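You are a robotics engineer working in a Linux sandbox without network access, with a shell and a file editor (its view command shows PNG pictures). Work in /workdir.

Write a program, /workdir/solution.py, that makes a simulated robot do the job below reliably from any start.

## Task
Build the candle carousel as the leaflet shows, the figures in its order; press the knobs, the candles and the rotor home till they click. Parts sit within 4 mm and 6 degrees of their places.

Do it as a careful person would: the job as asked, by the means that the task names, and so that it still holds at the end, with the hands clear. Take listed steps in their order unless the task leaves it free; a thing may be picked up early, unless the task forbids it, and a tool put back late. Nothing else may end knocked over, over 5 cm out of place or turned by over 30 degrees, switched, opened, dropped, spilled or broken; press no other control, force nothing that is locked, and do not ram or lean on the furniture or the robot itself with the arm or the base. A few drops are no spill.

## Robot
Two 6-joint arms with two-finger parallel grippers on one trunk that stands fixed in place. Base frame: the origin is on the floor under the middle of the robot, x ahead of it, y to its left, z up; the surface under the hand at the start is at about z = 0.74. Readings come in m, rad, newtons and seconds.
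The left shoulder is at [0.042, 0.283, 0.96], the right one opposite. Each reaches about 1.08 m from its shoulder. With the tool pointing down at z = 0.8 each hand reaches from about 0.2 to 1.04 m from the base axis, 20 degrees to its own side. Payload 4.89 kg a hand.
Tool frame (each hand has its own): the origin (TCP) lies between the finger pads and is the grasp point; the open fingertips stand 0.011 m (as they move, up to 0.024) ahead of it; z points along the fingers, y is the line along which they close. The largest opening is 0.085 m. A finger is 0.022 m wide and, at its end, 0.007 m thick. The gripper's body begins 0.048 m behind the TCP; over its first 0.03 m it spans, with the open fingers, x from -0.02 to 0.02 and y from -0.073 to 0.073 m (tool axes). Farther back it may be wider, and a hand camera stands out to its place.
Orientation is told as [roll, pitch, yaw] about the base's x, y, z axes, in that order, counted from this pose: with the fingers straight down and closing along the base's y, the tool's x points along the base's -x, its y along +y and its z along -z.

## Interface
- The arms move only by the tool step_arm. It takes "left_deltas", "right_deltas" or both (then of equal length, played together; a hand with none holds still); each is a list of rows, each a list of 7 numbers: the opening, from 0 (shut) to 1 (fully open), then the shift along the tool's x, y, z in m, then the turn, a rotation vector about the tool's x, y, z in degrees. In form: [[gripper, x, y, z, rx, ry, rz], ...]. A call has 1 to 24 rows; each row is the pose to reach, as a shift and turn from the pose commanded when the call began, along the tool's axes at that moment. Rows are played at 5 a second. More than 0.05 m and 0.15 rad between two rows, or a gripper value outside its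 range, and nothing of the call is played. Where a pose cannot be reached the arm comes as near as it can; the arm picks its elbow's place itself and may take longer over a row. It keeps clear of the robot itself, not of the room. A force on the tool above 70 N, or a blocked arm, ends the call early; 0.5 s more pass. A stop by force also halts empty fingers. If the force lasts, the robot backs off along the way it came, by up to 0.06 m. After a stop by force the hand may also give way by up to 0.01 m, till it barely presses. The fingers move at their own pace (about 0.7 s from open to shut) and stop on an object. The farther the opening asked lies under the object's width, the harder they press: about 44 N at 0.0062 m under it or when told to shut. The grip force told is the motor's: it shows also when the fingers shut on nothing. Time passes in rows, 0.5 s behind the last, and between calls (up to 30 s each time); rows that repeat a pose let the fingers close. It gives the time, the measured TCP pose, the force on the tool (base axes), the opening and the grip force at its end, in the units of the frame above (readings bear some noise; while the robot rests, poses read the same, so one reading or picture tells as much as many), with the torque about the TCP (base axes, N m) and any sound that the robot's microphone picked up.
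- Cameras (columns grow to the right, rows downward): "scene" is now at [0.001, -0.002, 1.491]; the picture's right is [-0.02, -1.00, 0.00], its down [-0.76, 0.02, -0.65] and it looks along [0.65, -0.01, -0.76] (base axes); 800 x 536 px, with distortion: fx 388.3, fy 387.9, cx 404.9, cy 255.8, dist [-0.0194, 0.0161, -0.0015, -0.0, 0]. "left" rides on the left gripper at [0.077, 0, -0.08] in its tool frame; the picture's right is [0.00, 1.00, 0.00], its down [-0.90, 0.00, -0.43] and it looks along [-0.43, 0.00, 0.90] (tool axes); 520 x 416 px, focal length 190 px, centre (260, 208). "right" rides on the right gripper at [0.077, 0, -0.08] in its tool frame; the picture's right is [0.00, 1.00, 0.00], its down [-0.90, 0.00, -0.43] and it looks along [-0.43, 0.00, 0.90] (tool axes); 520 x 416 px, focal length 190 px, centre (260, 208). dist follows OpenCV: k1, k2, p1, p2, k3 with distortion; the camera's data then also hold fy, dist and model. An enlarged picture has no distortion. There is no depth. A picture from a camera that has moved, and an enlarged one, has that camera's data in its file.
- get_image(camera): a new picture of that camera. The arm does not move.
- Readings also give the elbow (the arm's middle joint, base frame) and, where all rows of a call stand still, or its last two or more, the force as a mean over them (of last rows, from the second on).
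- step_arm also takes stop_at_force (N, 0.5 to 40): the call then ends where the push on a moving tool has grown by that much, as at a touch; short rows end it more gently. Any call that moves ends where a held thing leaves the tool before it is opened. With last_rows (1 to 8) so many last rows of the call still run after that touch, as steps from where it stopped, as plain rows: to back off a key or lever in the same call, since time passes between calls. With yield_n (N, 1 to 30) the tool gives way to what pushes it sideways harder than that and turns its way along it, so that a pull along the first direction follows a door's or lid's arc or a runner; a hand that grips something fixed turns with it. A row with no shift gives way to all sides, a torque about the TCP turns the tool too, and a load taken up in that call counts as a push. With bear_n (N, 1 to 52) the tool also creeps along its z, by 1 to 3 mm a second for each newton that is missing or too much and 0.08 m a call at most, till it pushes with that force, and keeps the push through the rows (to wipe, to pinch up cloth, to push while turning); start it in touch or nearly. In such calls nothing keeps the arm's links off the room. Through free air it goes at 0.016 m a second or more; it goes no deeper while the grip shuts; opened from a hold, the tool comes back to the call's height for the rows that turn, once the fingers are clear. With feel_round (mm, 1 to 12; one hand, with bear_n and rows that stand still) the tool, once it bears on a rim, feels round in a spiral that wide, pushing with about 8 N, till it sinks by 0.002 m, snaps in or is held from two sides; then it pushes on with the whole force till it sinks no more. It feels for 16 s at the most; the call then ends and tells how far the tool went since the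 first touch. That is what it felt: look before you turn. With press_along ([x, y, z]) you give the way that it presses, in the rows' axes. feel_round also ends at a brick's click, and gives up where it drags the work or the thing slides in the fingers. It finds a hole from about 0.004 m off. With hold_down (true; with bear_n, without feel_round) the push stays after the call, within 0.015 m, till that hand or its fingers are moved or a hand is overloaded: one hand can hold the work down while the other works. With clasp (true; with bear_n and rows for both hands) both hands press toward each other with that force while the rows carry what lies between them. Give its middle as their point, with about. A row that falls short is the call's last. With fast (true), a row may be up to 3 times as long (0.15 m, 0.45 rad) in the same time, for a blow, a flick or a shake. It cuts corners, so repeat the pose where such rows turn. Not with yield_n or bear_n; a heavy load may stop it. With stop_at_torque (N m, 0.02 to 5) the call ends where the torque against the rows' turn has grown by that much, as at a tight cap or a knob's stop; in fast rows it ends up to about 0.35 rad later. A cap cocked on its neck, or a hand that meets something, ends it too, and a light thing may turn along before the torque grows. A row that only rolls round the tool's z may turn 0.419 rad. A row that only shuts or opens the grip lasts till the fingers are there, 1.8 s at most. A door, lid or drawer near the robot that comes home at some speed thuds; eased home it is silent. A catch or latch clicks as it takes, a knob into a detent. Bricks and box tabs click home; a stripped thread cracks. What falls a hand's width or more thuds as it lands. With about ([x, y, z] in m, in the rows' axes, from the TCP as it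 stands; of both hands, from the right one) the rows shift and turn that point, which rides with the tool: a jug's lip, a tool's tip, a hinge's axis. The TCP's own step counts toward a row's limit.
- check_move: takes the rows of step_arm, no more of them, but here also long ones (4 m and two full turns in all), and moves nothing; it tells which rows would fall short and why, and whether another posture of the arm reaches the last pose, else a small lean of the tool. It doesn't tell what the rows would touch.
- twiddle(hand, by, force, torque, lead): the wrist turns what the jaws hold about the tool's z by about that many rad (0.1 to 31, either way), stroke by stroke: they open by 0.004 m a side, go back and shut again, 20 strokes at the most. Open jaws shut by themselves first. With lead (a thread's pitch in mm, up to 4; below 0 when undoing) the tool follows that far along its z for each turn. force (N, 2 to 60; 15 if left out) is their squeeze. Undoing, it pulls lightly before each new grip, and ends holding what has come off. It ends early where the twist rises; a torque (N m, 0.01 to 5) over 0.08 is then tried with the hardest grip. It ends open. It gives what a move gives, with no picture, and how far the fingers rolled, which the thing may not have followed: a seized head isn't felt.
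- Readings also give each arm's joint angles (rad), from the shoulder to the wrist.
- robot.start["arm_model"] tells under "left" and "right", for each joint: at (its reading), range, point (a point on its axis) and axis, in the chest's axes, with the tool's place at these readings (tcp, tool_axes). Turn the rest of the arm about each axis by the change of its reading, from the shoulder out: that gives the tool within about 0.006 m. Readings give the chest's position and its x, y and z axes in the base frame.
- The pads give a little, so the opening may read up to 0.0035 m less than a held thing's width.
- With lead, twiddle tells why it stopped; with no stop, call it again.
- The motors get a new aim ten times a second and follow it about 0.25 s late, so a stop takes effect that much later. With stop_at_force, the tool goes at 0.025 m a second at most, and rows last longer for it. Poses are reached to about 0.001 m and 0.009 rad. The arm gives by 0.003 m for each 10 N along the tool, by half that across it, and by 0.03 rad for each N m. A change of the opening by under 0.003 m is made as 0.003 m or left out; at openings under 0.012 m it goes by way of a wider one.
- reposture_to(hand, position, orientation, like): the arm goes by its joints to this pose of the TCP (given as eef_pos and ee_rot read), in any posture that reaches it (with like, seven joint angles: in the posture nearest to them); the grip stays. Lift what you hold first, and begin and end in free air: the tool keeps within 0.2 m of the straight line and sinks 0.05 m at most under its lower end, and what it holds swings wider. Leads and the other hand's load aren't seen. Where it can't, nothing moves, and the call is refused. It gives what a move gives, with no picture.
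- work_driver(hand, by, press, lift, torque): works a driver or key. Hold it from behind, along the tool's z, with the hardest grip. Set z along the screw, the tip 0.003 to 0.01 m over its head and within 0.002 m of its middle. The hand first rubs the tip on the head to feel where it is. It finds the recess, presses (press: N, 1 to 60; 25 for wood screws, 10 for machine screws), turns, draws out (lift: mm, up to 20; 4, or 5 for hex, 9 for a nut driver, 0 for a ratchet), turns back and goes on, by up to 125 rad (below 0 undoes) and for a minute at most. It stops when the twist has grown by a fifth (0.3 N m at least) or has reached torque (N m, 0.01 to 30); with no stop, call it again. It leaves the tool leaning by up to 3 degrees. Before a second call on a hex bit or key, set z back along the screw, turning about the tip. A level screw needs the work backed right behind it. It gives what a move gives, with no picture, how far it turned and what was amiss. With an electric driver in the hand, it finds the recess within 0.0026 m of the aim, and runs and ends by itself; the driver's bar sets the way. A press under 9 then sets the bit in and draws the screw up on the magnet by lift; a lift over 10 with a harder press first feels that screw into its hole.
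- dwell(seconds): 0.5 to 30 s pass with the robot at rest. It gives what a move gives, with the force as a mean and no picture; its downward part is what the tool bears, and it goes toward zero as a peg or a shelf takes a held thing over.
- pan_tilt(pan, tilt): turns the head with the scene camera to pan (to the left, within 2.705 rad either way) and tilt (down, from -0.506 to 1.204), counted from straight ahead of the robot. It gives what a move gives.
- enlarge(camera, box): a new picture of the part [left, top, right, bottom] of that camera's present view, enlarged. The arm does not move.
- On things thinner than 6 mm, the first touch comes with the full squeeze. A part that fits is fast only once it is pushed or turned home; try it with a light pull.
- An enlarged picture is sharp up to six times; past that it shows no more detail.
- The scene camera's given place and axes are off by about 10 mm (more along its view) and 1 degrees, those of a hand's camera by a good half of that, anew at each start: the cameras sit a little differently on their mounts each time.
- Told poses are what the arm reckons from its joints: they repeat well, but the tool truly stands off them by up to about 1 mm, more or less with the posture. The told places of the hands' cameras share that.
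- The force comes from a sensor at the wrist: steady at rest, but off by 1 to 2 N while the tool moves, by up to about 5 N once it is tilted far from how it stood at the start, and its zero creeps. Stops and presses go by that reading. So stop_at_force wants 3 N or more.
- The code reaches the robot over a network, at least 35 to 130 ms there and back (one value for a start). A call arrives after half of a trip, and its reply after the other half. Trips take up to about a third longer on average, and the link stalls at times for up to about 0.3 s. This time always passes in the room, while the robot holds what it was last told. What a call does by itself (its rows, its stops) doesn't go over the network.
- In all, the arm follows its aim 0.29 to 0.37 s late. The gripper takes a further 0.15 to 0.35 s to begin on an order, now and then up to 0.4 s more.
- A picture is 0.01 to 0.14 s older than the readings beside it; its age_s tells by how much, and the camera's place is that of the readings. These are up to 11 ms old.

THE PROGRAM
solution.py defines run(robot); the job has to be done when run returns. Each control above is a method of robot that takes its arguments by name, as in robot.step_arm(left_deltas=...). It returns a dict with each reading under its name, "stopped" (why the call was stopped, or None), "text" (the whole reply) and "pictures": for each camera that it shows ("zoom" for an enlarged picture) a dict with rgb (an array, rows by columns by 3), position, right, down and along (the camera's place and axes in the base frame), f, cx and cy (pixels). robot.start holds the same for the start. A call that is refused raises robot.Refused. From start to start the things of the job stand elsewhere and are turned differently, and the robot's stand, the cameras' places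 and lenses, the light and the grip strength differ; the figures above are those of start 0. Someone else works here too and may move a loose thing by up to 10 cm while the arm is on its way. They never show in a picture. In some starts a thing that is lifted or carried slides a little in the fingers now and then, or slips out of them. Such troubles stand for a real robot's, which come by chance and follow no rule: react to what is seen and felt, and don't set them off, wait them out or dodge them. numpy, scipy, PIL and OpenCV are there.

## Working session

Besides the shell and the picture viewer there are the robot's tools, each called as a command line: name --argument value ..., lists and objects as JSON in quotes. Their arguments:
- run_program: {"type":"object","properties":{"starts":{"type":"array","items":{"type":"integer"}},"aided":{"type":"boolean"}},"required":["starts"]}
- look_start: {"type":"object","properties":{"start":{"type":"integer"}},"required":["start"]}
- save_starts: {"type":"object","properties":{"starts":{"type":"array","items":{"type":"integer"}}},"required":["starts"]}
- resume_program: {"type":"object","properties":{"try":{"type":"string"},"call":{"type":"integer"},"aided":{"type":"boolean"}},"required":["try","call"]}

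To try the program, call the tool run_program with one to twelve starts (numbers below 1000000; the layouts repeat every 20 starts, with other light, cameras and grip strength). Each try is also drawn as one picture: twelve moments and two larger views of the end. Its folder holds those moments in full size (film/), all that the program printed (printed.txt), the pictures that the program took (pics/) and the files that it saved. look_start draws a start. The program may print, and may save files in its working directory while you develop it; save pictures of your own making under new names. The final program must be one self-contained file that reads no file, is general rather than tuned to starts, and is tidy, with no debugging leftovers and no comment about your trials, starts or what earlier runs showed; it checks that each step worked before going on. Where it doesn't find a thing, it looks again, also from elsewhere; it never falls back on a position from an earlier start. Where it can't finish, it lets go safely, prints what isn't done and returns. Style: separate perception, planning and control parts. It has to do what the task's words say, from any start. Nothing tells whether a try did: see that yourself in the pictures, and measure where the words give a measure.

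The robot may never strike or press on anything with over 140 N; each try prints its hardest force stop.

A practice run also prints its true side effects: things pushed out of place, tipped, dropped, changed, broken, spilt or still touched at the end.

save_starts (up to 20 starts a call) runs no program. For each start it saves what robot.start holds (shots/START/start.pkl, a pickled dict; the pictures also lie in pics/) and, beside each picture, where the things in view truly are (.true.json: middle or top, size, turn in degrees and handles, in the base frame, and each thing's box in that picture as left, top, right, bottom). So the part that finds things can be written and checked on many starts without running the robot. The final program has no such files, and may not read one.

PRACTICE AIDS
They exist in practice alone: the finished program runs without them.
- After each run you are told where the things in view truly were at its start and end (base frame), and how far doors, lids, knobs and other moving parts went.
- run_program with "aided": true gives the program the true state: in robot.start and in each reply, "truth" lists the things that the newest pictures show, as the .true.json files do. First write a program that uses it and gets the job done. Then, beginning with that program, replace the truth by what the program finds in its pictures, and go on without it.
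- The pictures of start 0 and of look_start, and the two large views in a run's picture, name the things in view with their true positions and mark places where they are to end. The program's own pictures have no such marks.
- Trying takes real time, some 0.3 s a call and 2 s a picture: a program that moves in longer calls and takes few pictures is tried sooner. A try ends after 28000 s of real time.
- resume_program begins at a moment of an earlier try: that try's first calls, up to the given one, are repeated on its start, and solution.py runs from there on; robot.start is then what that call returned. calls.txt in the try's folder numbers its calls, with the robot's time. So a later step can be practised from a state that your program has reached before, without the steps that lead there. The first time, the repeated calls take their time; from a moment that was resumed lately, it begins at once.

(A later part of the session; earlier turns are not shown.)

```bash
cd /workdir && cat src/geometry.py src/shapes.py src/parts.py src/leaflet.py
```

```text
import functools
import itertools
import re
from collections import Counter
from dataclasses import dataclass

import cv2
import numpy as np
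from scipy import ndimage
from scipy.spatial import cKDTree
from scipy.spatial.transform import Rotation

# ======================================================================================
# Geometry. Poses are 4 x 4 matrices; lengths are in metres and angles in radians.
# ======================================================================================

MM = 1e-3
DEG = np.pi / 180
UP = np.array([0.0, 0.0, 1.0])


def make_pose(position=(0, 0, 0), axes=None):
    pose = np.eye(4)
    pose[:3, 3] = position
    if axes is not None:
        pose[:3, :3] = axes
    return pose


def turn(vector):
    return cv2.Rodrigues(np.asarray(vector, float))[0]


def turn_vector(axes):
    return Rotation.from_matrix(axes).as_rotvec()


def about_z(angle):
    return turn([0, 0, angle])


def inverse(pose):
    return make_pose(-pose[:3, :3].T @ pose[:3, 3], pose[:3, :3].T)


def transform(pose, points):
    return np.asarray(points) @ pose[:3, :3].T + pose[:3, 3]


def shifted(pose, shift):
    return make_pose(pose[:3, 3] + shift, pose[:3, :3])


def nudged(pose, step):
    """The pose shifted by step[:3] and turned about its own origin by step[3:]."""
    return make_pose(pose[:3, 3] + step[:3], turn(step[3:]) @ pose[:3, :3])


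def offset(start, end):
    """The step that nudges one pose into another."""
    return np.r_[end[:3, 3] - start[:3, 3], turn_vector(end[:3, :3] @ start[:3, :3].T)]


def between(start, end, share):
    return nudged(start, share * offset(start, end))


def unit(vector):
    return vector / np.maximum(np.linalg.norm(vector, axis=-1, keepdims=True), 1e-12)


def heading(vector):
    return np.arctan2(vector[1], vector[0])


def wrap(angle, period=2 * np.pi):
    return (angle + period / 2) % period - period / 2


def lean_of(pose):
    return np.arccos(np.clip(pose[2, 2], -1, 1))


def upright(position, yaw=0.0):
    return make_pose(position, about_z(yaw))


def tool_axes(yaw, tilt=0.0):
    """Fingers down, tipped by `tilt` toward the heading `yaw`; the camera trails behind."""
    return about_z(yaw) @ turn([0, -tilt, 0]) @ np.diag([-1.0, 1.0, -1.0])
from geometry import *
# ======================================================================================
# Shapes: solids that can tell their outline as a camera sees it.
# ======================================================================================


class Lathe:
    """A turned solid about a vertical axis, given in mm.

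    profile: (radius, height) from foot to top; rims: circles that show as edges;
    bore: (radius, from height, to height) of a hole along the axis.
    """

    def __init__(self, profile, rims=(), bore=None, at=(0, 0)):
        self.profile = np.array(profile, float) * MM
        self.rims = np.array(rims, float).reshape(-1, 2) * MM
        self.bore = None if bore is None else np.array(bore, float) * MM
        self.at = np.array([*at, 0.0]) * MM
        self.radius = self.profile[:, 0].max()
        self.low, self.high = self.profile[[0, -1], 1]
        self.centre = self.at + UP * (self.low + self.high) / 2
        self.reach = np.hypot(self.radius, (self.high - self.low) / 2)
        self.shell = np.vstack([self.ring(radius, height, 6 * MM)[0] for radius, height in self.profile])

    def contains(self, points, margin=0.0):
        local = points - self.at
        radial, height = np.hypot(local[..., 0], local[..., 1]), local[..., 2]
        wall = np.interp(height, self.profile[:, 1], self.profile[:, 0])
        inside = (radial < wall - margin) & (height > self.low + margin) & (height < self.high - margin)
        if self.bore is not None:
            radius, low, high = self.bore
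            inside &= ~((radial < radius + margin) & (height > low - margin) & (height < high + margin))
        return inside

    def cuts(self, points, eye, margin):
        rays = unit(eye - points)
        first = np.maximum(np.sum((self.centre - points) * rays, axis=1) - self.reach, 0.3 * MM)
        depths = first[:, None] + np.linspace(0, 1, 60) ** 1.6 * 2 * self.reach
        return self.contains(points[:, None] + depths[..., None] * rays[:, None], margin).any(axis=1)

    def ring(self, radius, height, spacing):
        count = int(np.clip(2 * np.pi * radius / spacing, 12, 72))
        angle = np.arange(count) * 2 * np.pi / count
        outward = np.c_[np.cos(angle), np.sin(angle), np.zeros(count)]
        return self.at + radius * outward + height * UP, outward

    def edges(self, eye, spacing):
        """Points and tangents of the rims and of the silhouette from `eye`."""
        points, tangents = [], []
        for radius, height in self.rims:
            ring, outward = self.ring(radius, height, spacing)
            points.append(ring)
            tangents.append(np.cross(UP, outward))
        closed = np.vstack([[0, self.low], self.profile, [0, self.high]])
        runs = np.diff(closed, axis=0)
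        normals = unit(np.c_[runs[:, 1], -runs[:, 0]])
        for k, (radius, height) in enumerate(self.profile):
            if len(self.rims) and np.abs(self.rims - [radius, height]).max(axis=1).min() < 1e-5:
                continue
            ring, outward = self.ring(radius, height, spacing)
            below, above = (np.sum((n[0] * outward + n[1] * UP) * (eye - ring), axis=1) > 0
                            for n in normals[k:k + 2])
            points.append(ring[below != above])
            tangents.append(np.cross(UP, outward)[below != above])
        local = eye - self.at
        for start, run, normal in zip(closed, runs, normals):
            length = np.linalg.norm(run)
            if normal[0] < 0.2 or length < 0.5 * spacing:
                continue
            cosine = (start[0] - normal[1] / normal[0] * (local[2] - start[1])) / max(np.hypot(*local[:2]), 1e-9)
            if abs(cosine) >= 1:
                continue
            count = int(np.clip(length / spacing, 1, 30))
            line = start + np.outer((np.arange(count) + 0.5) / count, run)
            for side in (-1, 1):
                angle = heading(local) + side * np.arccos(cosine)
                outward = np.array([np.cos(angle), np.sin(angle), 0])
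                points.append(self.at + np.outer(line[:, 0], outward) + np.outer(line[:, 1], UP))
                tangents.append(np.tile((run[0] * outward + run[1] * UP) / length, (count, 1)))
        return np.vstack(points), np.vstack(tangents)

    def surface(self, spacing):
        outline = np.vstack([self.profile, [0, self.high]])
        travel = np.r_[0, np.cumsum(np.linalg.norm(np.diff(outline, axis=0), axis=1))]
        stops = np.linspace(0, travel[-1], int(travel[-1] / spacing) + 2)
        radii, heights = (np.interp(stops, travel, column) for column in outline.T)
        return np.vstack([self.ring(r, h, spacing)[0] for r, h in zip(radii, heights)])


class Block:
    """A box between two corners (mm) in a frame of its own."""

    def __init__(self, low, high, frame=None):
        self.corners = np.sort(np.array([low, high], float), axis=0) * MM
        self.frame = np.eye(4) if frame is None else frame
        self.into = inverse(self.frame)
        self.middle = self.corners.mean(axis=0)
        self.half = self.corners[1] - self.middle
        self.centre = transform(self.frame, self.middle)
        self.reach = np.linalg.norm(self.half)
        self.vertices = transform(self.frame, list(itertools.product(*self.corners.T)))

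    @property
    def shell(self):
        return self.edges(None, 0.02)[0] if self.reach > 0.05 else self.vertices

    def cuts(self, points, eye, margin):
        start = transform(self.into, points) - self.middle
        run = transform(self.into, eye) - self.middle - start + 1e-12
        near, far = np.sort([(side * (self.half - margin) - start) / run for side in (-1, 1)], axis=0)
        return np.maximum(near.max(axis=1), 0) < np.minimum(far.min(axis=1), 1)

    def distance(self, points):
        excess = np.abs(transform(self.into, points) - self.middle) - self.half
        return np.linalg.norm(np.maximum(excess, 0), axis=-1) + np.minimum(excess.max(axis=-1), 0)

    def edges(self, eye, spacing):
        pairs = [[a, b] for a, b in itertools.combinations(range(8), 2) if a ^ b in (1, 2, 4)]
        return straight_edges(self.vertices[pairs], spacing)

    def surface(self, spacing):
        ticks = [np.linspace(low, high, int((high - low) / spacing) + 2) for low, high in self.corners.T]
        grid = np.stack(np.meshgrid(*ticks), axis=-1).reshape(-1, 3)
        return transform(self.frame, grid[np.isclose(np.abs(grid - self.middle), self.half).any(axis=1)])


class Vane:
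    """A thin, flat and convex plate, given by its corners in metres."""

    def __init__(self, corners):
        self.shell, self.centre = corners, corners.mean(axis=0)
        self.reach = np.linalg.norm(corners - self.centre, axis=1).max()
        self.sides = list(zip(corners, np.roll(corners, -1, axis=0)))
        self.normal = unit(np.cross(corners[1] - corners[0], corners[2] - corners[1]))
        self.inward = unit(np.cross(self.normal, np.roll(corners, -1, axis=0) - corners))

    def cuts(self, points, eye, margin):
        share = (self.centre - points) @ self.normal / ((eye - points) @ self.normal + 1e-12)
        hits = points + share[:, None] * (eye - points)
        depth = np.sum((hits[:, None] - self.shell) * self.inward, axis=-1).min(axis=1)
        return (share > 0.005) & (share < 1) & (depth > margin)

    def edges(self, eye, spacing):
        return straight_edges(self.sides, spacing)

    def surface(self, spacing):
        rim = self.edges(None, spacing)[0]
        return np.vstack([rim, (rim[::2] + self.centre) / 2])


def straight_edges(ends, spacing):
    """Points and tangents along straight edges, each given by its two ends."""
    points, tangents = [], []
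    for start, end in ends:
        count = int(np.clip(np.linalg.norm(end - start) / spacing, 1, 30))
        points.append(start + np.outer((np.arange(count) + 0.5) / count, end - start))
        tangents.append(np.tile(unit(end - start), (count, 1)))
    return np.vstack(points), np.vstack(tangents)


def hidden_by(solids, points, eye, margin=0.15 * MM):
    """Which points are cut off from the eye by the solids (all in one frame)."""
    hidden = np.zeros(len(points), bool)
    rays = unit(eye - points)
    for solid in solids:
        along = np.sum((solid.centre - points) * rays, axis=1)
        miss = np.linalg.norm(points + along[:, None] * rays - solid.centre, axis=1)
        near = np.flatnonzero((miss < solid.reach) & (along > -solid.reach) & ~hidden)
        if len(near):
            hidden[near] = solid.cuts(points[near], eye, margin)
    return hidden
from shapes import *
# ======================================================================================
# The kit: shapes and colours of its parts (mm, origin under the middle of the foot).
# ======================================================================================


@dataclass(eq=False)
class Kind:
    """A sort of thing.

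    marks: (colour, points in mm); margins: (colour, points that lack it); symmetry: how often it repeats
    in a turn, 0 if it is round; wheel: round as a whole, so that only details show how it is turned.
    """
    name: str
    solids: list
    marks: list
    margins: tuple = ()
    symmetry: int = 0
    wheel: bool = False

    def __post_init__(self):
        self.cloud = np.vstack([solid.surface(max(4 * MM, solid.reach / 25)) for solid in self.solids])
        self.radius = np.hypot(*self.cloud[:, :2].T).max()
        self.height = self.cloud[:, 2].max()
        self.middle = UP * self.height / 2
        self.hull = Block(self.cloud.min(axis=0) / MM, self.cloud.max(axis=0) / MM)


def circle(radius, height, count=8, phase=0.0):
    angle = phase + np.arange(count) * 2 * np.pi / count
    return np.c_[radius * np.cos(angle), radius * np.sin(angle), np.full(count, float(height))]


def column(radius, *heights):
    return np.vstack([circle(radius, height, 6) for height in heights])


def patch(xs, ys, height):
    return np.array([(x, y, height) for x in xs for y in ys], float)


def tube(outer, inner, low, high, at=(0, 0)):
    return Lathe([(outer, low), (outer, high)], [(outer, high), (inner, high)], (inner, low, high), at)


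def blade(angle):
    pitch = about_z(angle) @ turn([BLADE_PITCH, 0, 0])
    corners = np.array([(14, -4.5, 0), (70, -17, 0), (76, 0, 0), (70, 17, 0), (14, 4.5, 0)]) * MM
    return Vane(corners @ pitch.T + UP * 11 * MM)


BLADE_PITCH = 35 * DEG
SOCKET_PLACES = np.array([(74, 0), (-74, 0)])
CUP_PLACES = np.array([(52.7, 62.8), (-52.7, 62.8), (-52.7, -62.8), (52.7, -62.8)])
PEG_PLACES = circle(36, 0, 3, 30 * DEG)[:, :2]
RACK_FLOOR = 5
RACK_PLACES = {"spindle": [(0, 0)], "post": [(-69, 0), (69, 0)],
               "candle": [(-69, 51.5), (-23, 51.5), (23, 51.5), (69, 51.5)]}

BASE = Kind(
    "base",
    [Lathe([(99.8, 0), (99.8, 14.7), (96, 18.4)], [(96, 18.4)]), tube(14.45, 10.95, 18.4, 24.5),
     *(tube(11.3, 6.3, 18.4, 31.8, place) for place in SOCKET_PLACES),
     *(tube(10.8, 7.65, 18.4, 31.1, place) for place in CUP_PLACES)],
    [("walnut", np.vstack([circle(35, 18), circle(58, 18, 12), circle(94, 18, 16)]))],
    ("walnut", circle(116, 10, 16)), symmetry=2, wheel=True)
BEARING = Kind(
    "bearing",
    [Lathe([(9, 0), (10, 1), (10, 17), (9, 18)], [(4.85, 18)], (4.0, 5, 18))],
    [("white", column(6.5, 6, 15))], ("white", np.vstack([circle(17, 9), circle(4, 34, 4)])))
SPINDLE = Kind(
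    "spindle",
    [Lathe([(1.2, 0), (3, 2), (3, 174), (2, 175)], [(2, 175)]), Lathe([(8, 15), (8, 21)], [(8, 21)])],
    [("brass", circle(5.5, 19))], ("brass", circle(15, 18)))
TURNTABLE = Kind(
    "turntable",
    [Lathe([(51.9, 0), (51.9, 5.2), (51.3, 6)], [(51.3, 6)]), tube(8.8, 3.8, 6, 24),
     *(Lathe([(2.9, 6), (2.9, 15), (2, 16)], [(2, 16)], at=place) for place in PEG_PLACES)],
    [("pale", np.vstack([circle(25, 6), circle(46, 6, 16)]))], ("pale", circle(61, 3, 16)), symmetry=3, wheel=True)
GNOME = Kind(
    "gnome",
    [Lathe([(10.8, 0), (11.9, 1), (11.8, 12.5), (8, 28), (6.3, 30), (7.4, 32), (7.5, 36.5), (5.8, 40), (0.9, 52)],
           [(6.3, 30), (5.8, 40)])],
    [("red", np.vstack([column(8, 5, 14), column(1.5, 44)]))], ("red", circle(19, 10)))
SNOWMAN = Kind(
    "snowman",
    [Lathe([(10.2, 0), (12, 3), (12, 15), (7.4, 22.7), (9, 27.3), (8.8, 32), (7, 37), (8.9, 37), (8.9, 38.6),
            (6, 38.6), (6, 47)], [(6, 47)])],
    [("white", column(9, 5, 12)), ("black", column(3, 43))], ("white", circle(19, 10)))
FIR = Kind(
    "fir",
    [Lathe([(11, 0), (11.9, 1), (11.9, 11.2), (8.4, 21.2), (10.4, 21.9), (5.6, 34.4), (7.4, 34.9), (0.9, 52)])],
    [("green", np.vstack([column(8, 5, 14), column(3, 28), column(1.5, 42)]))], ("green", circle(19, 10)))
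POST = Kind(
    "post",
    [Lathe([(5, 0), (6, 1), (6, 14), (8, 14), (9, 20), (7, 26), (8, 45), (8.2, 75), (8, 100), (6.8, 117),
            (8.4, 123), (7.5, 126), (4, 126), (4, 147), (3.3, 148)], [(3.3, 148)])],
    [("beech", column(3, 25, 50, 75, 100, 120))], ("beech", np.vstack([circle(17, 45), circle(17, 100)])))
CROSSBAR = Kind(
    "crossbar",
    [Block((-88, -12, 0), (88, 12, 10)),
     *(Lathe([(radius, 9.9), (radius, 10)], [(radius, 10)], at=(x, 0))
       for x, radius in ((-74, 4.8), (0, 4.4), (74, 4.8)))],
    [("walnut", patch((-83, -55, -20, 20, 55, 83), (-7, 7), 8))],
    ("walnut", np.vstack([patch((-70, -25, 25, 70), (-22, 22), 5), patch((-97, 97), (-5, 5), 5)])), symmetry=2)
KNOB = Kind(
    "knob",
    [Lathe([(8, 0), (9, 1), (9, 15), (6.5, 20), (2, 25)], [(4.5, 0)], (4, 0, 13))],
    [("red", np.vstack([column(6, 4, 13), column(1.5, 21)]))],
    ("red", np.vstack([circle(15, 8), circle(12, 23), circle(4, -7, 4), circle(3, 32, 4)])))
CANDLE = Kind(
    "candle",
    [Lathe([(6, 0), (7, 1), (7, 63), (4, 66)], [(4, 66)])],
    [("red", column(3.5, 25, 42, 59))], ("red", circle(14, 42)))
ROTOR = Kind(
    "rotor",
    [Lathe([(13, 0), (14, 1), (14, 20), (8, 22), (8, 38), (4, 42)], [(4, 42)]),
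     *(blade(k * np.pi / 4) for k in range(8))],
    [("walnut", np.vstack([column(9, 18), column(4, 34)]))], ("walnut", circle(30, 14, 16)), symmetry=8, wheel=True)
RACK = Kind(
    "rack",
    [Block((-90, -20, 0), (90, 72, 20))],
    [("pale", patch((-82, -45, 0, 45, 82), (-13, 25, 66), 20)),
     ("red", np.array([(x, y, z) for x, y in RACK_PLACES["candle"] for z in (35, 60)]))],
    ("pale", np.vstack([patch((-60, 0, 60), (-32, 84), 10), patch((-102, 102), (0, 50), 10)])), symmetry=1)

# The room that the spindle may lean into as long as no crossbar holds it.
SWAY = Kind("sway", [Lathe([(5, 30), (19, 175)])], [])

# A leaflet stand: a plate, and a sheet that leans back along x from the plate's front edge.
STAND_PLATE = Block((-95, -210, 0), (95, 210, 3))
STAND_SHEET = Block((-2, -210, 0), (2, 210, 299), make_pose((-95 * MM, 0, 4 * MM), turn([0, 30 * DEG, 0])))
STAND = Kind("leaflet stand", [STAND_PLATE, STAND_SHEET], [], symmetry=1)

CAMERA_BLOCKS = [Block((63, -17, -118), (102, 17, -80)), Block((30, -7, -128), (70, 7, -100))]


def finger_reach(opening):
    """How far the fingertips stand ahead of the TCP: they swing on 57 mm links."""
    sine = (opening / 2 - 5.3 * MM) / (57.15 * MM)
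    return 24 * MM - 57.15 * MM * (0.9957 - np.sqrt(1 - sine ** 2))


@functools.lru_cache(64)
def hand_blocks(opening):
    """The gripper as (block, wanted extra room) in the tool frame."""
    half, tip = opening / 2 / MM, finger_reach(opening) / MM
    knuckle = 66 + 7 * opening / 0.085
    blocks = [(Block((-20, -41, -96), (20, 41, -47)), 3 * MM),
              (Block((-55, -17, -120), (-30, 17, -79)), 4 * MM),
              *((block, 5 * MM) for block in CAMERA_BLOCKS)]
    for side in (-1, 1):
        blocks += [(Block((-11, side * half, tip - 38), (11, side * (half + 7.5), tip)), 0.0),
                   (Block((-11, side * (half + 6), tip - 42), (11, side * (half + 13.5), tip - 6)), 0.0),
                   (Block((-18, side * (half + 1), -60), (18, side * (half + 37), tip - 41)), 2 * MM),
                   (Block((-15, side * 30, -96), (15, side * knuckle, tip - 66)), 3 * MM)]
    return blocks
from parts import *
# ======================================================================================
# The leaflet's steps, in their order.
# ======================================================================================


@dataclass(eq=False)
class Step:
    """One part going onto its host (an earlier step; None for the base).

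    place: where its foot ends in the host's frame, and depth: how far it slides to get there (mm).
    """
    kind: Kind
    host: "Step"
    place: tuple
    depth: float
    clicks: bool = False


BEARING_STEP = Step(BEARING, None, (0, 0, 18.4), 6.1)
SPINDLE_STEP = Step(SPINDLE, BEARING_STEP, (0, 0, 5), 13)
TURNTABLE_STEP = Step(TURNTABLE, SPINDLE_STEP, (0, 0, 21), 154)
FIGURE_STEPS = [Step(kind, TURNTABLE_STEP, (*PEG_PLACES[peg], 6), 10) for kind, peg in ((GNOME, 1), (SNOWMAN, 0), (FIR, 2))]
POST_STEPS = [Step(POST, None, (*place, 18.4), 13.4) for place in SOCKET_PLACES]
CROSSBAR_STEP = Step(CROSSBAR, None, (0, 0, 144.4), 22)
KNOB_STEPS = [Step(KNOB, post, (0, 0, 136), 12, clicks=True) for post in POST_STEPS]
CANDLE_STEPS = [Step(CANDLE, None, (*place, 18.4), 12.7, clicks=True) for place in CUP_PLACES]
ROTOR_STEP = Step(ROTOR, SPINDLE_STEP, (0, 0, 160), 15, clicks=True)

LEAFLET = [BEARING_STEP, SPINDLE_STEP, TURNTABLE_STEP, *FIGURE_STEPS, *POST_STEPS, CROSSBAR_STEP,
           *KNOB_STEPS, *CANDLE_STEPS, ROTOR_STEP]
```

```bash
cd /workdir && cat src/vision.py src/search.py src/fallen.py
```

```text
from leaflet import *
# ======================================================================================
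# Perception, part 1: views, and fitting a known shape to the edges in them.
# ======================================================================================

SHAPE_DOUBT = 0.3 * MM
MOUNT_DOUBT = (0.006, 0.006, 0.01, 0.012, 0.012, 0.012)


class Camera:
    """A hand camera: its told mount, the correction found for it, and how it sees the table's colour."""

    def __init__(self, picture, tool):
        self.mount = inverse(tool) @ told_pose(picture)
        self.optics = picture["f"], picture["cx"], picture["cy"]
        self.size = picture["rgb"].shape[1::-1]
        self.correction = np.eye(4)
        self.table_tone = np.zeros(3)

    def box_around(self, tool, points, room):
        """The part of the picture that shows these points with some room (m) around them."""
        focal, cx, cy = self.optics
        local = transform(inverse(tool @ self.mount @ self.correction), points)
        depth = np.maximum(local[:, 2:], 0.02)
        pixels, pad = local[:, :2] / depth * focal + (cx, cy), focal * room / depth
        low, high = (pixels - pad).min(axis=0), (pixels + pad).max(axis=0)
        size = np.array(self.size, float)
        half = size / 2 * np.clip(((high - low) / size).max(), 1 / 6, 1)
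        centre = np.clip((low + high) / 2, half, size - half)
        return [int(round(value)) for value in (*(centre - half), *(centre + half))]


def told_pose(picture):
    left, _, right = np.linalg.svd(np.c_[picture["right"], picture["down"], picture["along"]])
    return make_pose(picture["position"], left @ right)


def tone_of(rgb):
    """Log brightness, log red / green and log green / blue."""
    logs = np.log(rgb.astype(np.float32) + 6)
    red, green, blue = logs[..., 0], logs[..., 1], logs[..., 2]
    return np.stack([logs.mean(axis=-1), red - green, green - blue], axis=-1)


def ramp(value, zero, one):
    return np.clip((value - zero) / (one - zero), 0, 1)


def lookup(image, pixels):
    """Bilinear samples of an image at an array of (column, row)."""
    flat = pixels.reshape(-1, 2).astype(np.float32)
    padded = np.zeros((-(-max(len(flat), 1) // 1024) * 1024, 2), np.float32)
    padded[:len(flat)] = flat
    samples = cv2.remap(image, padded.reshape(-1, 1024, 2), None, cv2.INTER_LINEAR, borderMode=cv2.BORDER_REPLICATE)
    return samples.reshape(len(padded), -1)[:len(flat)].reshape(pixels.shape[:-1] + image.shape[2:])


# Colours, told by their tone relative to the table top, which cancels the light and the camera's cast.
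COLOURS = {
    "red": lambda light, red, yellow: ramp(red, 0.4, 0.65),
    "green": lambda light, red, yellow: ramp(red, -0.3, -0.5),
    "white": lambda light, red, yellow: ramp(yellow, -0.06, -0.16) * ramp(red, 0.02, -0.05)
    * ramp(red, -0.45, -0.3) * ramp(light, -0.9, -0.6),
    "black": lambda light, red, yellow: ramp(light, -0.2, -0.55) * ramp(red + yellow, -0.12, -0.3),
    "walnut": lambda light, red, yellow: ramp(light, -0.12, -0.32) * ramp(red - 0.5 * yellow, 0.04, 0.12)
    * ramp(red, 0.85, 0.6),
    "brass": lambda light, red, yellow: ramp(yellow, 0.2, 0.5) * ramp(red, -0.4, -0.25),
    "beech": lambda light, red, yellow: ramp(red + yellow, 0.08, 0.25) * ramp(red, 0.55, 0.35),
    "pale": lambda light, red, yellow: ramp(light, -0.1, 0.35) * ramp(yellow, -0.32, -0.22),
    "paper": lambda light, red, yellow: ndimage.binary_fill_holes((red + yellow < -0.18) & (light > -1.2)),
    "table": lambda light, red, yellow: ramp(np.abs(red), 0.13, 0.08) * ramp(np.abs(yellow), 0.17, 0.11)
    * ramp(light, -0.9, -0.6),
}


class View:
    """One picture with the camera's place; the hand that carries the camera, and its load, hide part of it."""

    def __init__(self, picture, camera, opening, load=None):
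        self.rgb, self.camera, self.told = picture["rgb"], camera, told_pose(picture)
        self.focal = picture["f"]
        self.centre = np.array([picture["cx"], picture["cy"]]) - 0.5
        self.size = np.array(self.rgb.shape[1::-1])
        self.tool = self.told @ inverse(camera.mount)
        self.screens = [([block for block, _ in hand_blocks(opening) if block not in CAMERA_BLOCKS], self.tool)]
        if load:
            self.screens.append((load.kind.solids, self.tool @ load.pose))
        self.cache = {}
        self.masked = np.zeros(self.rgb.shape[:2], np.uint8)
        for solids, frame in self.screens:
            self.mask(solids, frame)

    @property
    def pose(self):
        return self.told @ self.camera.correction

    def project(self, points):
        local = transform(inverse(self.pose), points)
        return local[..., :2] / np.maximum(local[..., 2:], 1e-3) * self.focal + self.centre

    def shows(self, pixels, border=2):
        return np.all((pixels > border) & (pixels < self.size - 1 - border), axis=-1)

    def mask(self, solids, frame):
        """Takes the pixels that these solids cover out of the search for other things."""
        for solid in solids:
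            points = transform(frame, solid.shell)
            points = points[transform(inverse(self.pose), points)[:, 2] > 0.01]
            if len(points) > 2:
                hull = cv2.convexHull(np.round(self.project(points)).astype(np.int32))
                cv2.fillConvexPoly(self.masked, hull, 1)
                cv2.polylines(self.masked, [hull], True, 1, 3)

    def pixel_size(self, point):
        return max(transform(inverse(self.pose), point)[2], 0.02) / self.focal

    def smooth(self, blur):
        blur = round(2 * blur) / 2
        if blur not in self.cache:
            self.cache[blur] = cv2.GaussianBlur(np.log(self.rgb.astype(np.float32) + 25), (0, 0), blur)
        return self.cache[blur]

    def colour(self, name):
        if name not in self.cache:
            tone = tone_of(cv2.GaussianBlur(self.rgb, (0, 0), 0.8)) - self.camera.table_tone
            self.cache[name] = COLOURS[name](*np.moveaxis(tone, -1, 0)).astype(np.float32)
        return self.cache[name]

    def outline(self, kind, pose, others=()):
        """The visible edges of a thing, as points and tangents in its own frame."""
        place = self.pose[:3, 3]
        eye = transform(inverse(pose), place)
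        spacing = max(4 * self.pixel_size(transform(pose, kind.middle)), 0.6 * MM)
        points, tangents = map(np.vstack, zip(*(solid.edges(eye, spacing) for solid in kind.solids)))
        keep = self.shows(self.project(transform(pose, points)))
        points, tangents = points[keep], tangents[keep]
        screens = [(kind.solids, pose), *self.screens, *((other.kind.solids, other.pose) for other in others)]
        for (solids, frame), margin in zip(screens, [0.15 * MM] + [-0.4 * MM] * len(screens)):
            into = inverse(frame)
            keep = ~hidden_by(solids, transform(into @ pose, points), transform(into, place), margin)
            points, tangents = points[keep], tangents[keep]
        return points, tangents

    def normals(self, points, tangents):
        run = unit(self.project(points + 0.1 * MM * tangents) - self.project(points))
        return np.stack([run[..., 1], -run[..., 0]], axis=-1)

    def match(self, points, tangents, reach):
        """Finds an edge within `reach` pixels of each point.

        Gives how each point's image moves across its edge as the point moves, the gaps, and the contrasts.
        """
        pixels, normals = self.project(points), self.normals(points, tangents)
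        offsets = np.arange(-np.ceil(2 * reach) - 3, np.ceil(2 * reach) + 4) / 2
        across = pixels[:, None] + offsets[:, None] * normals[:, None]
        along = normals[:, None, ::-1] * (1.5, -1.5)
        profile = sum(lookup(self.smooth(1.0), across + k * along) for k in (-1, 0, 1)) / 3
        slope, offsets = np.linalg.norm(profile[:, 2:] - profile[:, :-2], axis=-1), offsets[1:-1]
        peaks = (slope[:, 1:-1] >= slope[:, :-2]) & (slope[:, 1:-1] >= slope[:, 2:])
        merit = np.sqrt(slope[:, 1:-1]) * peaks * np.exp(-(offsets[1:-1] / reach) ** 2)
        rows, best = np.arange(len(points)), merit.argmax(axis=1) + 1
        before, peak, after = (slope[rows, best + k] for k in (-1, 0, 1))
        gaps = offsets[best] + 0.25 * np.clip((before - after) / np.minimum(before - 2 * peak + after, -1e-9), -2, 2)
        return self.motion(points, normals), gaps, ramp(peak * (merit.max(axis=1) > 0), 0.012, 0.045)

    def motion(self, points, directions):
        """How fast each point's image moves in its direction as the point moves along x, y and z."""
        slant = np.sum(directions * (self.project(points) - self.centre), axis=1, keepdims=True) / self.focal
        depth = transform(inverse(self.pose), points)[:, 2:]
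        return np.c_[directions, -slant] @ self.pose[:3, :3].T * self.focal / depth


@dataclass(eq=False)
class Thing:
    """A thing at a pose; quality is the share of its visible outline that was found on edges."""
    kind: Kind
    pose: np.ndarray
    quality: float = 1.0

    @property
    def middle(self):
        return transform(self.pose, self.kind.middle)

    @property
    def cloud(self):
        return transform(self.pose, self.kind.cloud)


def shifts(*vectors):
    """Ways in which a pose may be off, as rows of (shift, turn), each one standard deviation long."""
    return np.c_[np.array(vectors, float), np.zeros((len(vectors), 3))]


def turns(pose, pivot, *vectors):
    return np.c_[np.cross(vectors, pose[:3, 3] - pivot), np.array(vectors, float)]


def best_aligned(kind, poses, views, step, others=(), pull=0.0):
    """Of nearby poses, `step` metres apart, the one whose outline lies on the most edges, with its score.

    pull: the share of its score that a pose loses for each metre that it is from the middle one.
    """
    poses = np.array(poses)
    nominal, scores = poses[len(poses) // 2], np.zeros(len(poses))
    for view in views:
        points, tangents = view.outline(kind, nominal, others)
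        if len(points) < 8:
            continue
        pick = np.linspace(0, len(points) - 1, min(len(points), 220)).astype(int)
        points, tangents = points[pick], tangents[pick]
        blur = np.clip(0.45 * step / view.pixel_size(transform(nominal, kind.middle)), 1.0, 5.0)
        image = view.smooth(blur)
        for chunk in np.array_split(np.arange(len(poses)), len(poses) // 1500 + 1):
            axes = poses[chunk, :3, :3].transpose(0, 2, 1)
            world = points @ axes + poses[chunk, None, :3, 3]
            pixels, normals = view.project(world), blur * view.normals(world, tangents @ axes)
            across, along = (np.linalg.norm(lookup(image, pixels + d) - lookup(image, pixels - d), axis=-1)
                             for d in (normals, normals[..., ::-1] * (1, -1)))
            contrast = np.maximum(across - along, 0)
            scores[chunk] += np.sum(contrast / (contrast + 0.12) * view.shows(pixels), axis=1)
    scores = (scores + 1) * (1 - pull * np.linalg.norm((poses - nominal)[:, :3] @ np.r_[kind.middle, 1], axis=1))
    return scores.max(), poses[scores.argmax()]


def edge_equations(view, pose, outline, reach):
    """Weighted least-squares rows for a shift and turn of the pose, and how many points sit on edges."""
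    points, tangents = transform(pose, outline[0]), outline[1] @ pose[:3, :3].T
    doubt = SHAPE_DOUBT / view.pixel_size(points.mean(axis=0))
    reach = max(reach, 1.5 * doubt)
    motion, gaps, contrast = view.match(points, tangents, reach)
    weights = contrast / (1 + (gaps / (0.35 * reach)) ** 2) * min(1.0, 60 / len(points)) / (0.6 ** 2 + doubt ** 2)
    rows = np.c_[motion, np.cross(points - pose[:3, 3], motion)]
    return rows, gaps, weights, np.sum(contrast * ramp(np.abs(gaps) / max(1.0, 0.7 * doubt), 1.8, 1.0))


def fit(thing, views, freedom, start=None, slack=1.5 * MM, others=()):
    """Refines a thing's pose on the edges, within `freedom` of its present pose."""
    pose = thing.pose if start is None else start
    state = np.linalg.lstsq(freedom.T, offset(thing.pose, pose), rcond=None)[0]
    for round_, share in enumerate((1, 1, 0.7, 0.5, 0.35, 0.25, 0.2, 0.2)):
        if round_ in (0, 3):
            outlines = [(view, view.outline(thing.kind, pose, others)) for view in views]
            outlines = [(view, outline) for view, outline in outlines if len(outline[0]) >= 8]
        system, pull, found = np.eye(len(state)), -state, 0.0
        for view, outline in outlines:
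            reach = np.clip(share * slack / view.pixel_size(transform(pose, thing.kind.middle)), 2.0, 14.0)
            rows, gaps, weights, hits = edge_equations(view, pose, outline, reach)
            rows = rows @ freedom.T
            system, pull, found = system + rows.T * weights @ rows, pull + rows.T @ (weights * gaps), found + hits
        step = np.linalg.solve(system, pull)
        state, pose = state + step, nudged(pose, step @ freedom)
    return Thing(thing.kind, pose, found / max(sum(len(outline[0]) for _, outline in outlines), 1))


def pose_grid(pose, *sweeps):
    """Poses around one pose; each sweep is (row of shift and turn for one step, steps to either side)."""
    ranges = [np.arange(-count, count + 1) for _, count in sweeps]
    steps = np.array(list(itertools.product(*ranges))) @ np.array([row for row, _ in sweeps])
    poses = np.tile(np.eye(4), (len(steps), 1, 1))
    poses[:, :3, :3] = Rotation.from_rotvec(steps[:, 3:]).as_matrix() @ pose[:3, :3]
    poses[:, :3, 3] = pose[:3, 3] + steps[:, :3]
    return poses


def point_equations(view, pose, points, targets):
    """Least-squares rows, gaps and weights that bring points of a thing onto given pixels."""
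    points, directions = np.tile(transform(pose, points), (2, 1)), np.repeat(np.eye(2), len(points), axis=0)
    motion = view.motion(points, directions)
    gaps = np.sum((np.tile(targets, (2, 1)) - view.project(points)) * directions, axis=1)
    return np.c_[motion, np.cross(points - pose[:3, 3], motion)], gaps, np.ones(len(gaps))


def calibration_step(prior, pose, equations, height_doubt):
    """One step toward the camera mounts and the base pose that meet each (view, rows, gaps, weights)."""
    cameras = list(dict.fromkeys(view.camera for view, *_ in equations))
    doubts = np.r_[0.02, 0.02, height_doubt, 0.001, 0.001, 0.05, np.tile(MOUNT_DOUBT, len(cameras))]
    system = np.eye(len(doubts))
    pull = -np.concatenate([offset(prior, pose), *(offset(np.eye(4), each.correction) for each in cameras)]) / doubts
    for view, rows, gaps, weights in equations:
        axes, lever = view.pose[:3, :3], pose[:3, 3] - view.pose[:3, 3]
        own = -np.c_[rows[:, :3] @ axes, (rows[:, 3:] + np.cross(lever, rows[:, :3])) @ axes]
        rows = np.hstack([rows, *(own * (each is view.camera) for each in cameras)]) * doubts
        system, pull = system + rows.T * weights @ rows, pull + rows.T @ (weights * gaps)
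    steps = (np.linalg.solve(system, pull) * doubts).reshape(-1, 6)
    for camera, step in zip(cameras, steps[1:]):
        camera.correction = camera.correction @ nudged(np.eye(4), step)
    return nudged(pose, steps[0])


def calibrate(views, base, slack, height_doubt, sightings=()):
    """Finds the cameras' true mounts, with the base's pose, from views of the base from several sides.

    sightings: (view, the base where that view shows it), to start from if a mount is far off.
    """
    pose, points = base.pose, circle(70, 25) * MM
    targets = [(view, view.project(transform(seen.pose, points))) for view, seen in sightings]
    for _ in range(3 if targets else 0):
        equations = [(view, *point_equations(view, pose, points, pixels)) for view, pixels in targets]
        pose = calibration_step(base.pose, pose, equations, height_doubt)
    for round_, share in enumerate((1, 1, 0.7, 0.5, 0.3, 0.2, 0.1, 0.1, 0.1, 0.1)):
        if round_ in (0, 4):
            outlines = [(view, view.outline(BASE, pose)) for view in views]
            outlines = [(view, outline) for view, outline in outlines if len(outline[0]) >= 40]
        reaches = [np.clip(share * slack / view.pixel_size(pose[:3, 3]), 2.0, 10.0) for view, _ in outlines]
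        found = [(view, *edge_equations(view, pose, outline, reach)) for (view, outline), reach in zip(outlines, reaches)]
        pose = calibration_step(base.pose, pose, [each[:4] for each in found], height_doubt)
    return Thing(BASE, pose, sum(each[4] for each in found) / max(sum(len(outline[0]) for _, outline in outlines), 1))
from vision import *
# ======================================================================================
# Perception, part 2: searching the table for things.
# ======================================================================================

TABLE_HEIGHT = 0.74
WORK_AREA = np.array([(0.2, -0.75), (1.15, 0.75)])


def table_grid(area, spacing, height):
    xs, ys = (np.arange(low, high, spacing) for low, high in area.T)
    return np.stack(np.meshgrid(xs, ys, [height], indexing="ij"), axis=-1)[:, :, 0]


def table_tone(views):
    """The commonest tone in the middle of the table."""
    grid = table_grid(np.array([(0.35, -0.45), (0.85, 0.45)]), 0.01, TABLE_HEIGHT)
    pixels = [view.project(grid) for view in views]
    tones = np.vstack([tone_of(lookup(view.rgb, at[view.shows(at)])) for view, at in zip(views, pixels)])
    tone = np.median(tones, axis=0)
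    for _ in range(6):
        tone = np.median(tones[np.all(np.abs(tones - tone) < (0.4, 0.08, 0.1), axis=1)], axis=0)
    return tone


def colour_sums(name, points, views):
    """How much of a colour the views see at each point, and how many of them see the point."""
    total, count = np.zeros((2, *points.shape[:-1]), np.float32)
    for view in views:
        pixels = view.project(points)
        seen = view.shows(pixels)
        seen[seen] = lookup(view.masked, pixels[seen]) == 0
        total[seen] += lookup(view.colour(name), pixels[seen])
        count += seen
    return total, count


def colour_scores(kind, poses, views):
    """How well the colours fit a thing of this kind at each pose: 1 at best, 0 on the bare table."""
    def share(name, points):
        world = (points * MM) @ poses[:, :3, :3].transpose(0, 2, 1) + poses[:, None, :3, 3]
        total, count = colour_sums(name, world, views)
        return total / (count + 0.06 * np.sqrt(len(views))), count > 0

    marks = np.mean([share(*mark)[0].mean(axis=1) for mark in kind.marks], axis=0)
    spill, seen = share(*kind.margins)
    return marks - spill.sum(axis=1) / np.maximum(seen.sum(axis=1), 1)


@functools.lru_cache
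def lying_pose(kind):
    """How a round part lies on its side: its top toward x, its middle over the origin."""
    weight = np.average(kind.cloud[:, 2], weights=np.hypot(*kind.cloud[:, :2].T)) * UP
    choices = [turn([0, angle * DEG, 0]) for angle in np.arange(80, 110, 0.25)]
    axes = max(choices, key=lambda axes: ((kind.cloud - weight) @ axes[2]).min())
    return make_pose(-(axes @ kind.middle) * (1, 1, 0) - UP * (kind.cloud @ axes[2]).min(), axes)


def resting_poses(kind, lying, spacing):
    """The ways in which a thing can rest with its middle over the origin."""
    if lying:
        count = int(np.clip(np.pi * kind.height / spacing, 16, 72))
        return np.array([upright((0, 0, 0), yaw) @ lying_pose(kind) for yaw in np.arange(count) * 2 * np.pi / count])
    period = 2 * np.pi / max(kind.symmetry, 1)
    count = int(period * kind.radius / spacing / 1.5) if kind.symmetry and not kind.wheel else 1
    return np.array([upright((0, 0, 0), yaw) for yaw in np.arange(count) * period / count])


def candidates(kind, lying, views, floor, area=WORK_AREA, limit=6):
    """The places where the colours look most like a thing of this kind, as (score, pose), best first."""
    spacing = np.clip(kind.radius / 10, 3 * MM, 20 * MM)
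    rests = resting_poses(kind, lying, spacing)
    marks, margins = (transform(rests[0], points * MM) for _, points in (kind.marks[0], kind.margins))
    core, rim = (points[np.hypot(*points[:, :2].T).argmin()] for points in (marks, margins))
    grid = table_grid(area, spacing, floor)
    total, count = colour_sums(kind.marks[0][0], grid + UP * core[2], views)
    inside = ndimage.maximum_filter(total / (count + 0.1), 2 * round(np.hypot(*core[:2]) / spacing) + 1)
    outside = ndimage.minimum_filter(total / (count + 0.1), 2 * round(np.hypot(*rim[:2]) / spacing) + 5)
    spots = grid[inside - outside > 0.3]
    if not len(spots):
        return []
    poses = np.tile(rests, (len(spots), 1, 1, 1))
    poses[:, :, :3, 3] += spots[:, None]
    poses = poses.reshape(-1, 4, 4)
    scores = np.concatenate([colour_scores(kind, chunk, views) for chunk in np.array_split(poses, len(poses) // 4000 + 1)])
    middles, found = poses[:, :3, :3] @ kind.middle + poses[:, :3, 3], []
    while len(found) < limit and scores.max() > 0.1:
        best = scores.argmax()
        found.append((scores[best], poses[best]))
        scores[np.linalg.norm(middles - middles[best], axis=1) < max(kind.radius, kind.height / 2 * lying, 15 * MM)] = 0
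    return found


def lies(pose):
    return lean_of(pose) > 45 * DEG


def aligned(kind, pose, views, reach, others=(), turn_known=True):
    """The pose slid over the table by up to `reach`, and turned, till its outline lies on edges."""
    step, middle = reach / 3, transform(pose, kind.middle)
    slides = [(row, 3) for row in shifts((step, 0, 0), (0, step, 0))]
    if not (kind.symmetry or lies(pose)):
        return best_aligned(kind, pose_grid(pose, *slides), views, step, others)[1]
    swing = min(step / max(kind.radius, kind.height / 2), 8 * DEG)
    sweep = (turns(pose, middle, UP * swing)[0], 3)
    pose = best_aligned(kind, pose_grid(pose, *slides, sweep), views, step, others)[1]
    if kind.wheel and not turn_known:
        sweep = (np.r_[0, 0, 0, UP * 2.5 * DEG], 4)
        starts = [pose @ upright((0, 0, 0), yaw) for yaw in np.arange(0, 2 * np.pi / kind.symmetry, 22.5 * DEG)]
        slides = [(row / 2, 1) for row, _ in slides]
        pose = max((best_aligned(kind, pose_grid(start, *slides, sweep), views, step, others) for start in starts),
                   key=lambda found: found[0])[1]
    return pose


def table_freedom(thing, reach):
    """How a thing that rests on a level surface may be off."""
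    freedom = shifts((reach, 0, 0), (0, reach, 0), (0, 0, 1.2 * MM))
    if thing.kind.symmetry or lies(thing.pose):
        freedom = np.vstack([freedom, turns(thing.pose, thing.middle, UP * 10 * DEG)])
    return freedom


def sharpen(thing, views, reach, others=(), turn_known=True):
    """Measures a resting thing that is within `reach` of where it is thought to be."""
    start = Thing(thing.kind, aligned(thing.kind, thing.pose, views, reach, others, turn_known))
    return fit(start, views, table_freedom(start, reach), slack=reach / 2, others=others)


def nearest_turn(thing, pose):
    """Of the poses in which a thing looks the same, the one that is turned most like this pose."""
    yaw = heading((inverse(thing.pose) @ pose)[:3, 0])
    return thing.pose @ upright((0, 0, 0), yaw - wrap(yaw, 2 * np.pi / thing.kind.symmetry))


def find_base(cameras, views):
    """Finds the base and uses it to correct the cameras' mounts."""
    for camera in cameras:
        camera.table_tone = table_tone([view for view in views if view.camera is camera])
    for _, rough in candidates(BASE, False, views, TABLE_HEIGHT, limit=3):
        sightings = []
        for camera in cameras:
            own = [view for view in views if view.camera is camera]
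            camera.correction = np.eye(4)
            base = Thing(BASE, aligned(BASE, rough, own, 18 * MM, turn_known=False))
            for slack in (12 * MM, 4 * MM):
                base = calibrate(own, base, slack, 0.3 * MM)
            sightings += [(view, base) for view in own if view.shows(view.project(base.middle))]
        for _, seen in sightings:
            seen.pose = nearest_turn(seen, base.pose)
        base = calibrate(views, base, 3 * MM, 0.3 * MM, sightings)
        if base.quality > 0.7:
            return base
    return None


def recalibrate(views, base):
    """Corrects a camera's mount anew, from close views of the base."""
    sightings = []
    for view in views:
        sweeps = [(row, 4) for row in shifts(*np.eye(3) * 3 * MM)]
        start = Thing(BASE, best_aligned(BASE, pose_grid(base.pose, *sweeps), [view], 3 * MM)[1])
        seen = fit(start, [view], np.diag([0.005] * 3 + [0.02] * 3), slack=3 * MM)
        if seen.quality > 0.7:
            sightings.append((view, seen))
    return calibrate(views, base, 2 * MM, 2 * MM, sightings)


def table_top(views, floor):
    """A grid over the table's plane, and which of its points are on the table."""
    grid = table_grid(WORK_AREA + [(-0.1, -0.25), (0.1, 0.25)], 5 * MM, floor)
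    total, count = colour_sums("table", grid, views)
    labels, _ = ndimage.label(ndimage.binary_opening(total > 0.6 * count + 0.1, iterations=2))
    bare = labels == np.bincount(labels[labels > 0]).argmax()
    hull = cv2.convexHull(cv2.findNonZero(bare.astype(np.uint8)))
    return grid, cv2.fillConvexPoly(np.zeros(bare.shape, np.uint8), hull, 1) > 0


def find_stands(views, grid, on_table):
    """The leaflet stands: oblongs of paper on the table, with a sheet that leans one way or the other."""
    total, count = colour_sums("paper", grid, views)
    paper = ndimage.binary_opening(ndimage.binary_fill_holes((total > 0.6 * count) & on_table), np.ones((9, 9)))
    found, stands = [], []
    for contour in cv2.findContours(paper.astype(np.uint8), cv2.RETR_EXTERNAL, cv2.CHAIN_APPROX_NONE)[0]:
        columns, rows = cv2.approxPolyDP(contour, 2.5, True)[:, 0].T
        corners = grid[rows, columns]
        for start, end in zip(corners, np.roll(corners, 1, axis=0)):
            if np.linalg.norm(end - start) < 0.15:
                continue
            for corner, other, side in itertools.product((start, end), (start, end), (-1, 1)):
                along = unit(other - corner)
                middle = corner + STAND_PLATE.half[1] * along + STAND_PLATE.half[0] * side * np.cross(UP, along)
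                pose = upright(middle, heading(along) + np.pi / 2)
                covered = STAND_PLATE.distance(transform(inverse(pose), grid[::3, ::3])) < 1 * MM
                if along.any() and covered.any() and paper[::3, ::3][covered].mean() > 0.6:
                    found += [sharpen(Thing(STAND, pose @ upright((0, 0, 0), half)), views, 15 * MM)
                              for half in (0, np.pi)]
    for stand in sorted(found, key=lambda stand: -stand.quality):
        if stand.quality > 0.65 and all(np.linalg.norm(stand.middle - other.middle) > 0.4 for other in stands):
            stands.append(stand)
    return stands


def find_part(kind, views, floor, postures, area=WORK_AREA, others=(), tries=3):
    """The likeliest thing of this kind that rests on the table in one of the postures (lying or not)."""
    found = []
    for lying in postures:
        for _, rough in candidates(kind, lying, views, floor, area, tries):
            ends = (0, np.pi) if lying else (0,)
            middle = make_pose(transform(rough, kind.middle))
            for yaw in ends:
                pose = middle @ upright((0, 0, 0), yaw) @ inverse(middle) @ rough
                thing = sharpen(Thing(kind, pose), views, max(6 * MM, kind.radius / 7), others, turn_known=False)
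                found.append((likeness(thing, views), thing))
    score, thing = max(found, key=lambda pair: pair[0], default=(0, None))
    return thing if score > 0.25 else None


def likeness(thing, views):
    return thing.quality * colour_scores(thing.kind, thing.pose[None], views)[0]


def find_clutter(views, grid, on_table):
    """Points that fill whatever else stands on the table: no view sees the table's colour through them."""
    total, count = colour_sums("table", grid + UP * 3 * MM, views)
    covered = ndimage.binary_opening((total < 0.35 * count) & ndimage.binary_erosion(on_table, iterations=3))
    layer, points = grid[::2, ::2][covered[::2, ::2]] + UP * 3 * MM, [np.zeros((0, 3))]
    for _ in range(20):
        points.append(layer)
        layer = layer + UP * 15 * MM
        total, count = colour_sums("table", layer, views)
        layer = layer[total < 0.35 * count]
    return np.vstack([*points, *(each + UP * 12 * MM for each in points)])
from search import *


def find_fallen(kind, views, scene):
    return None
```

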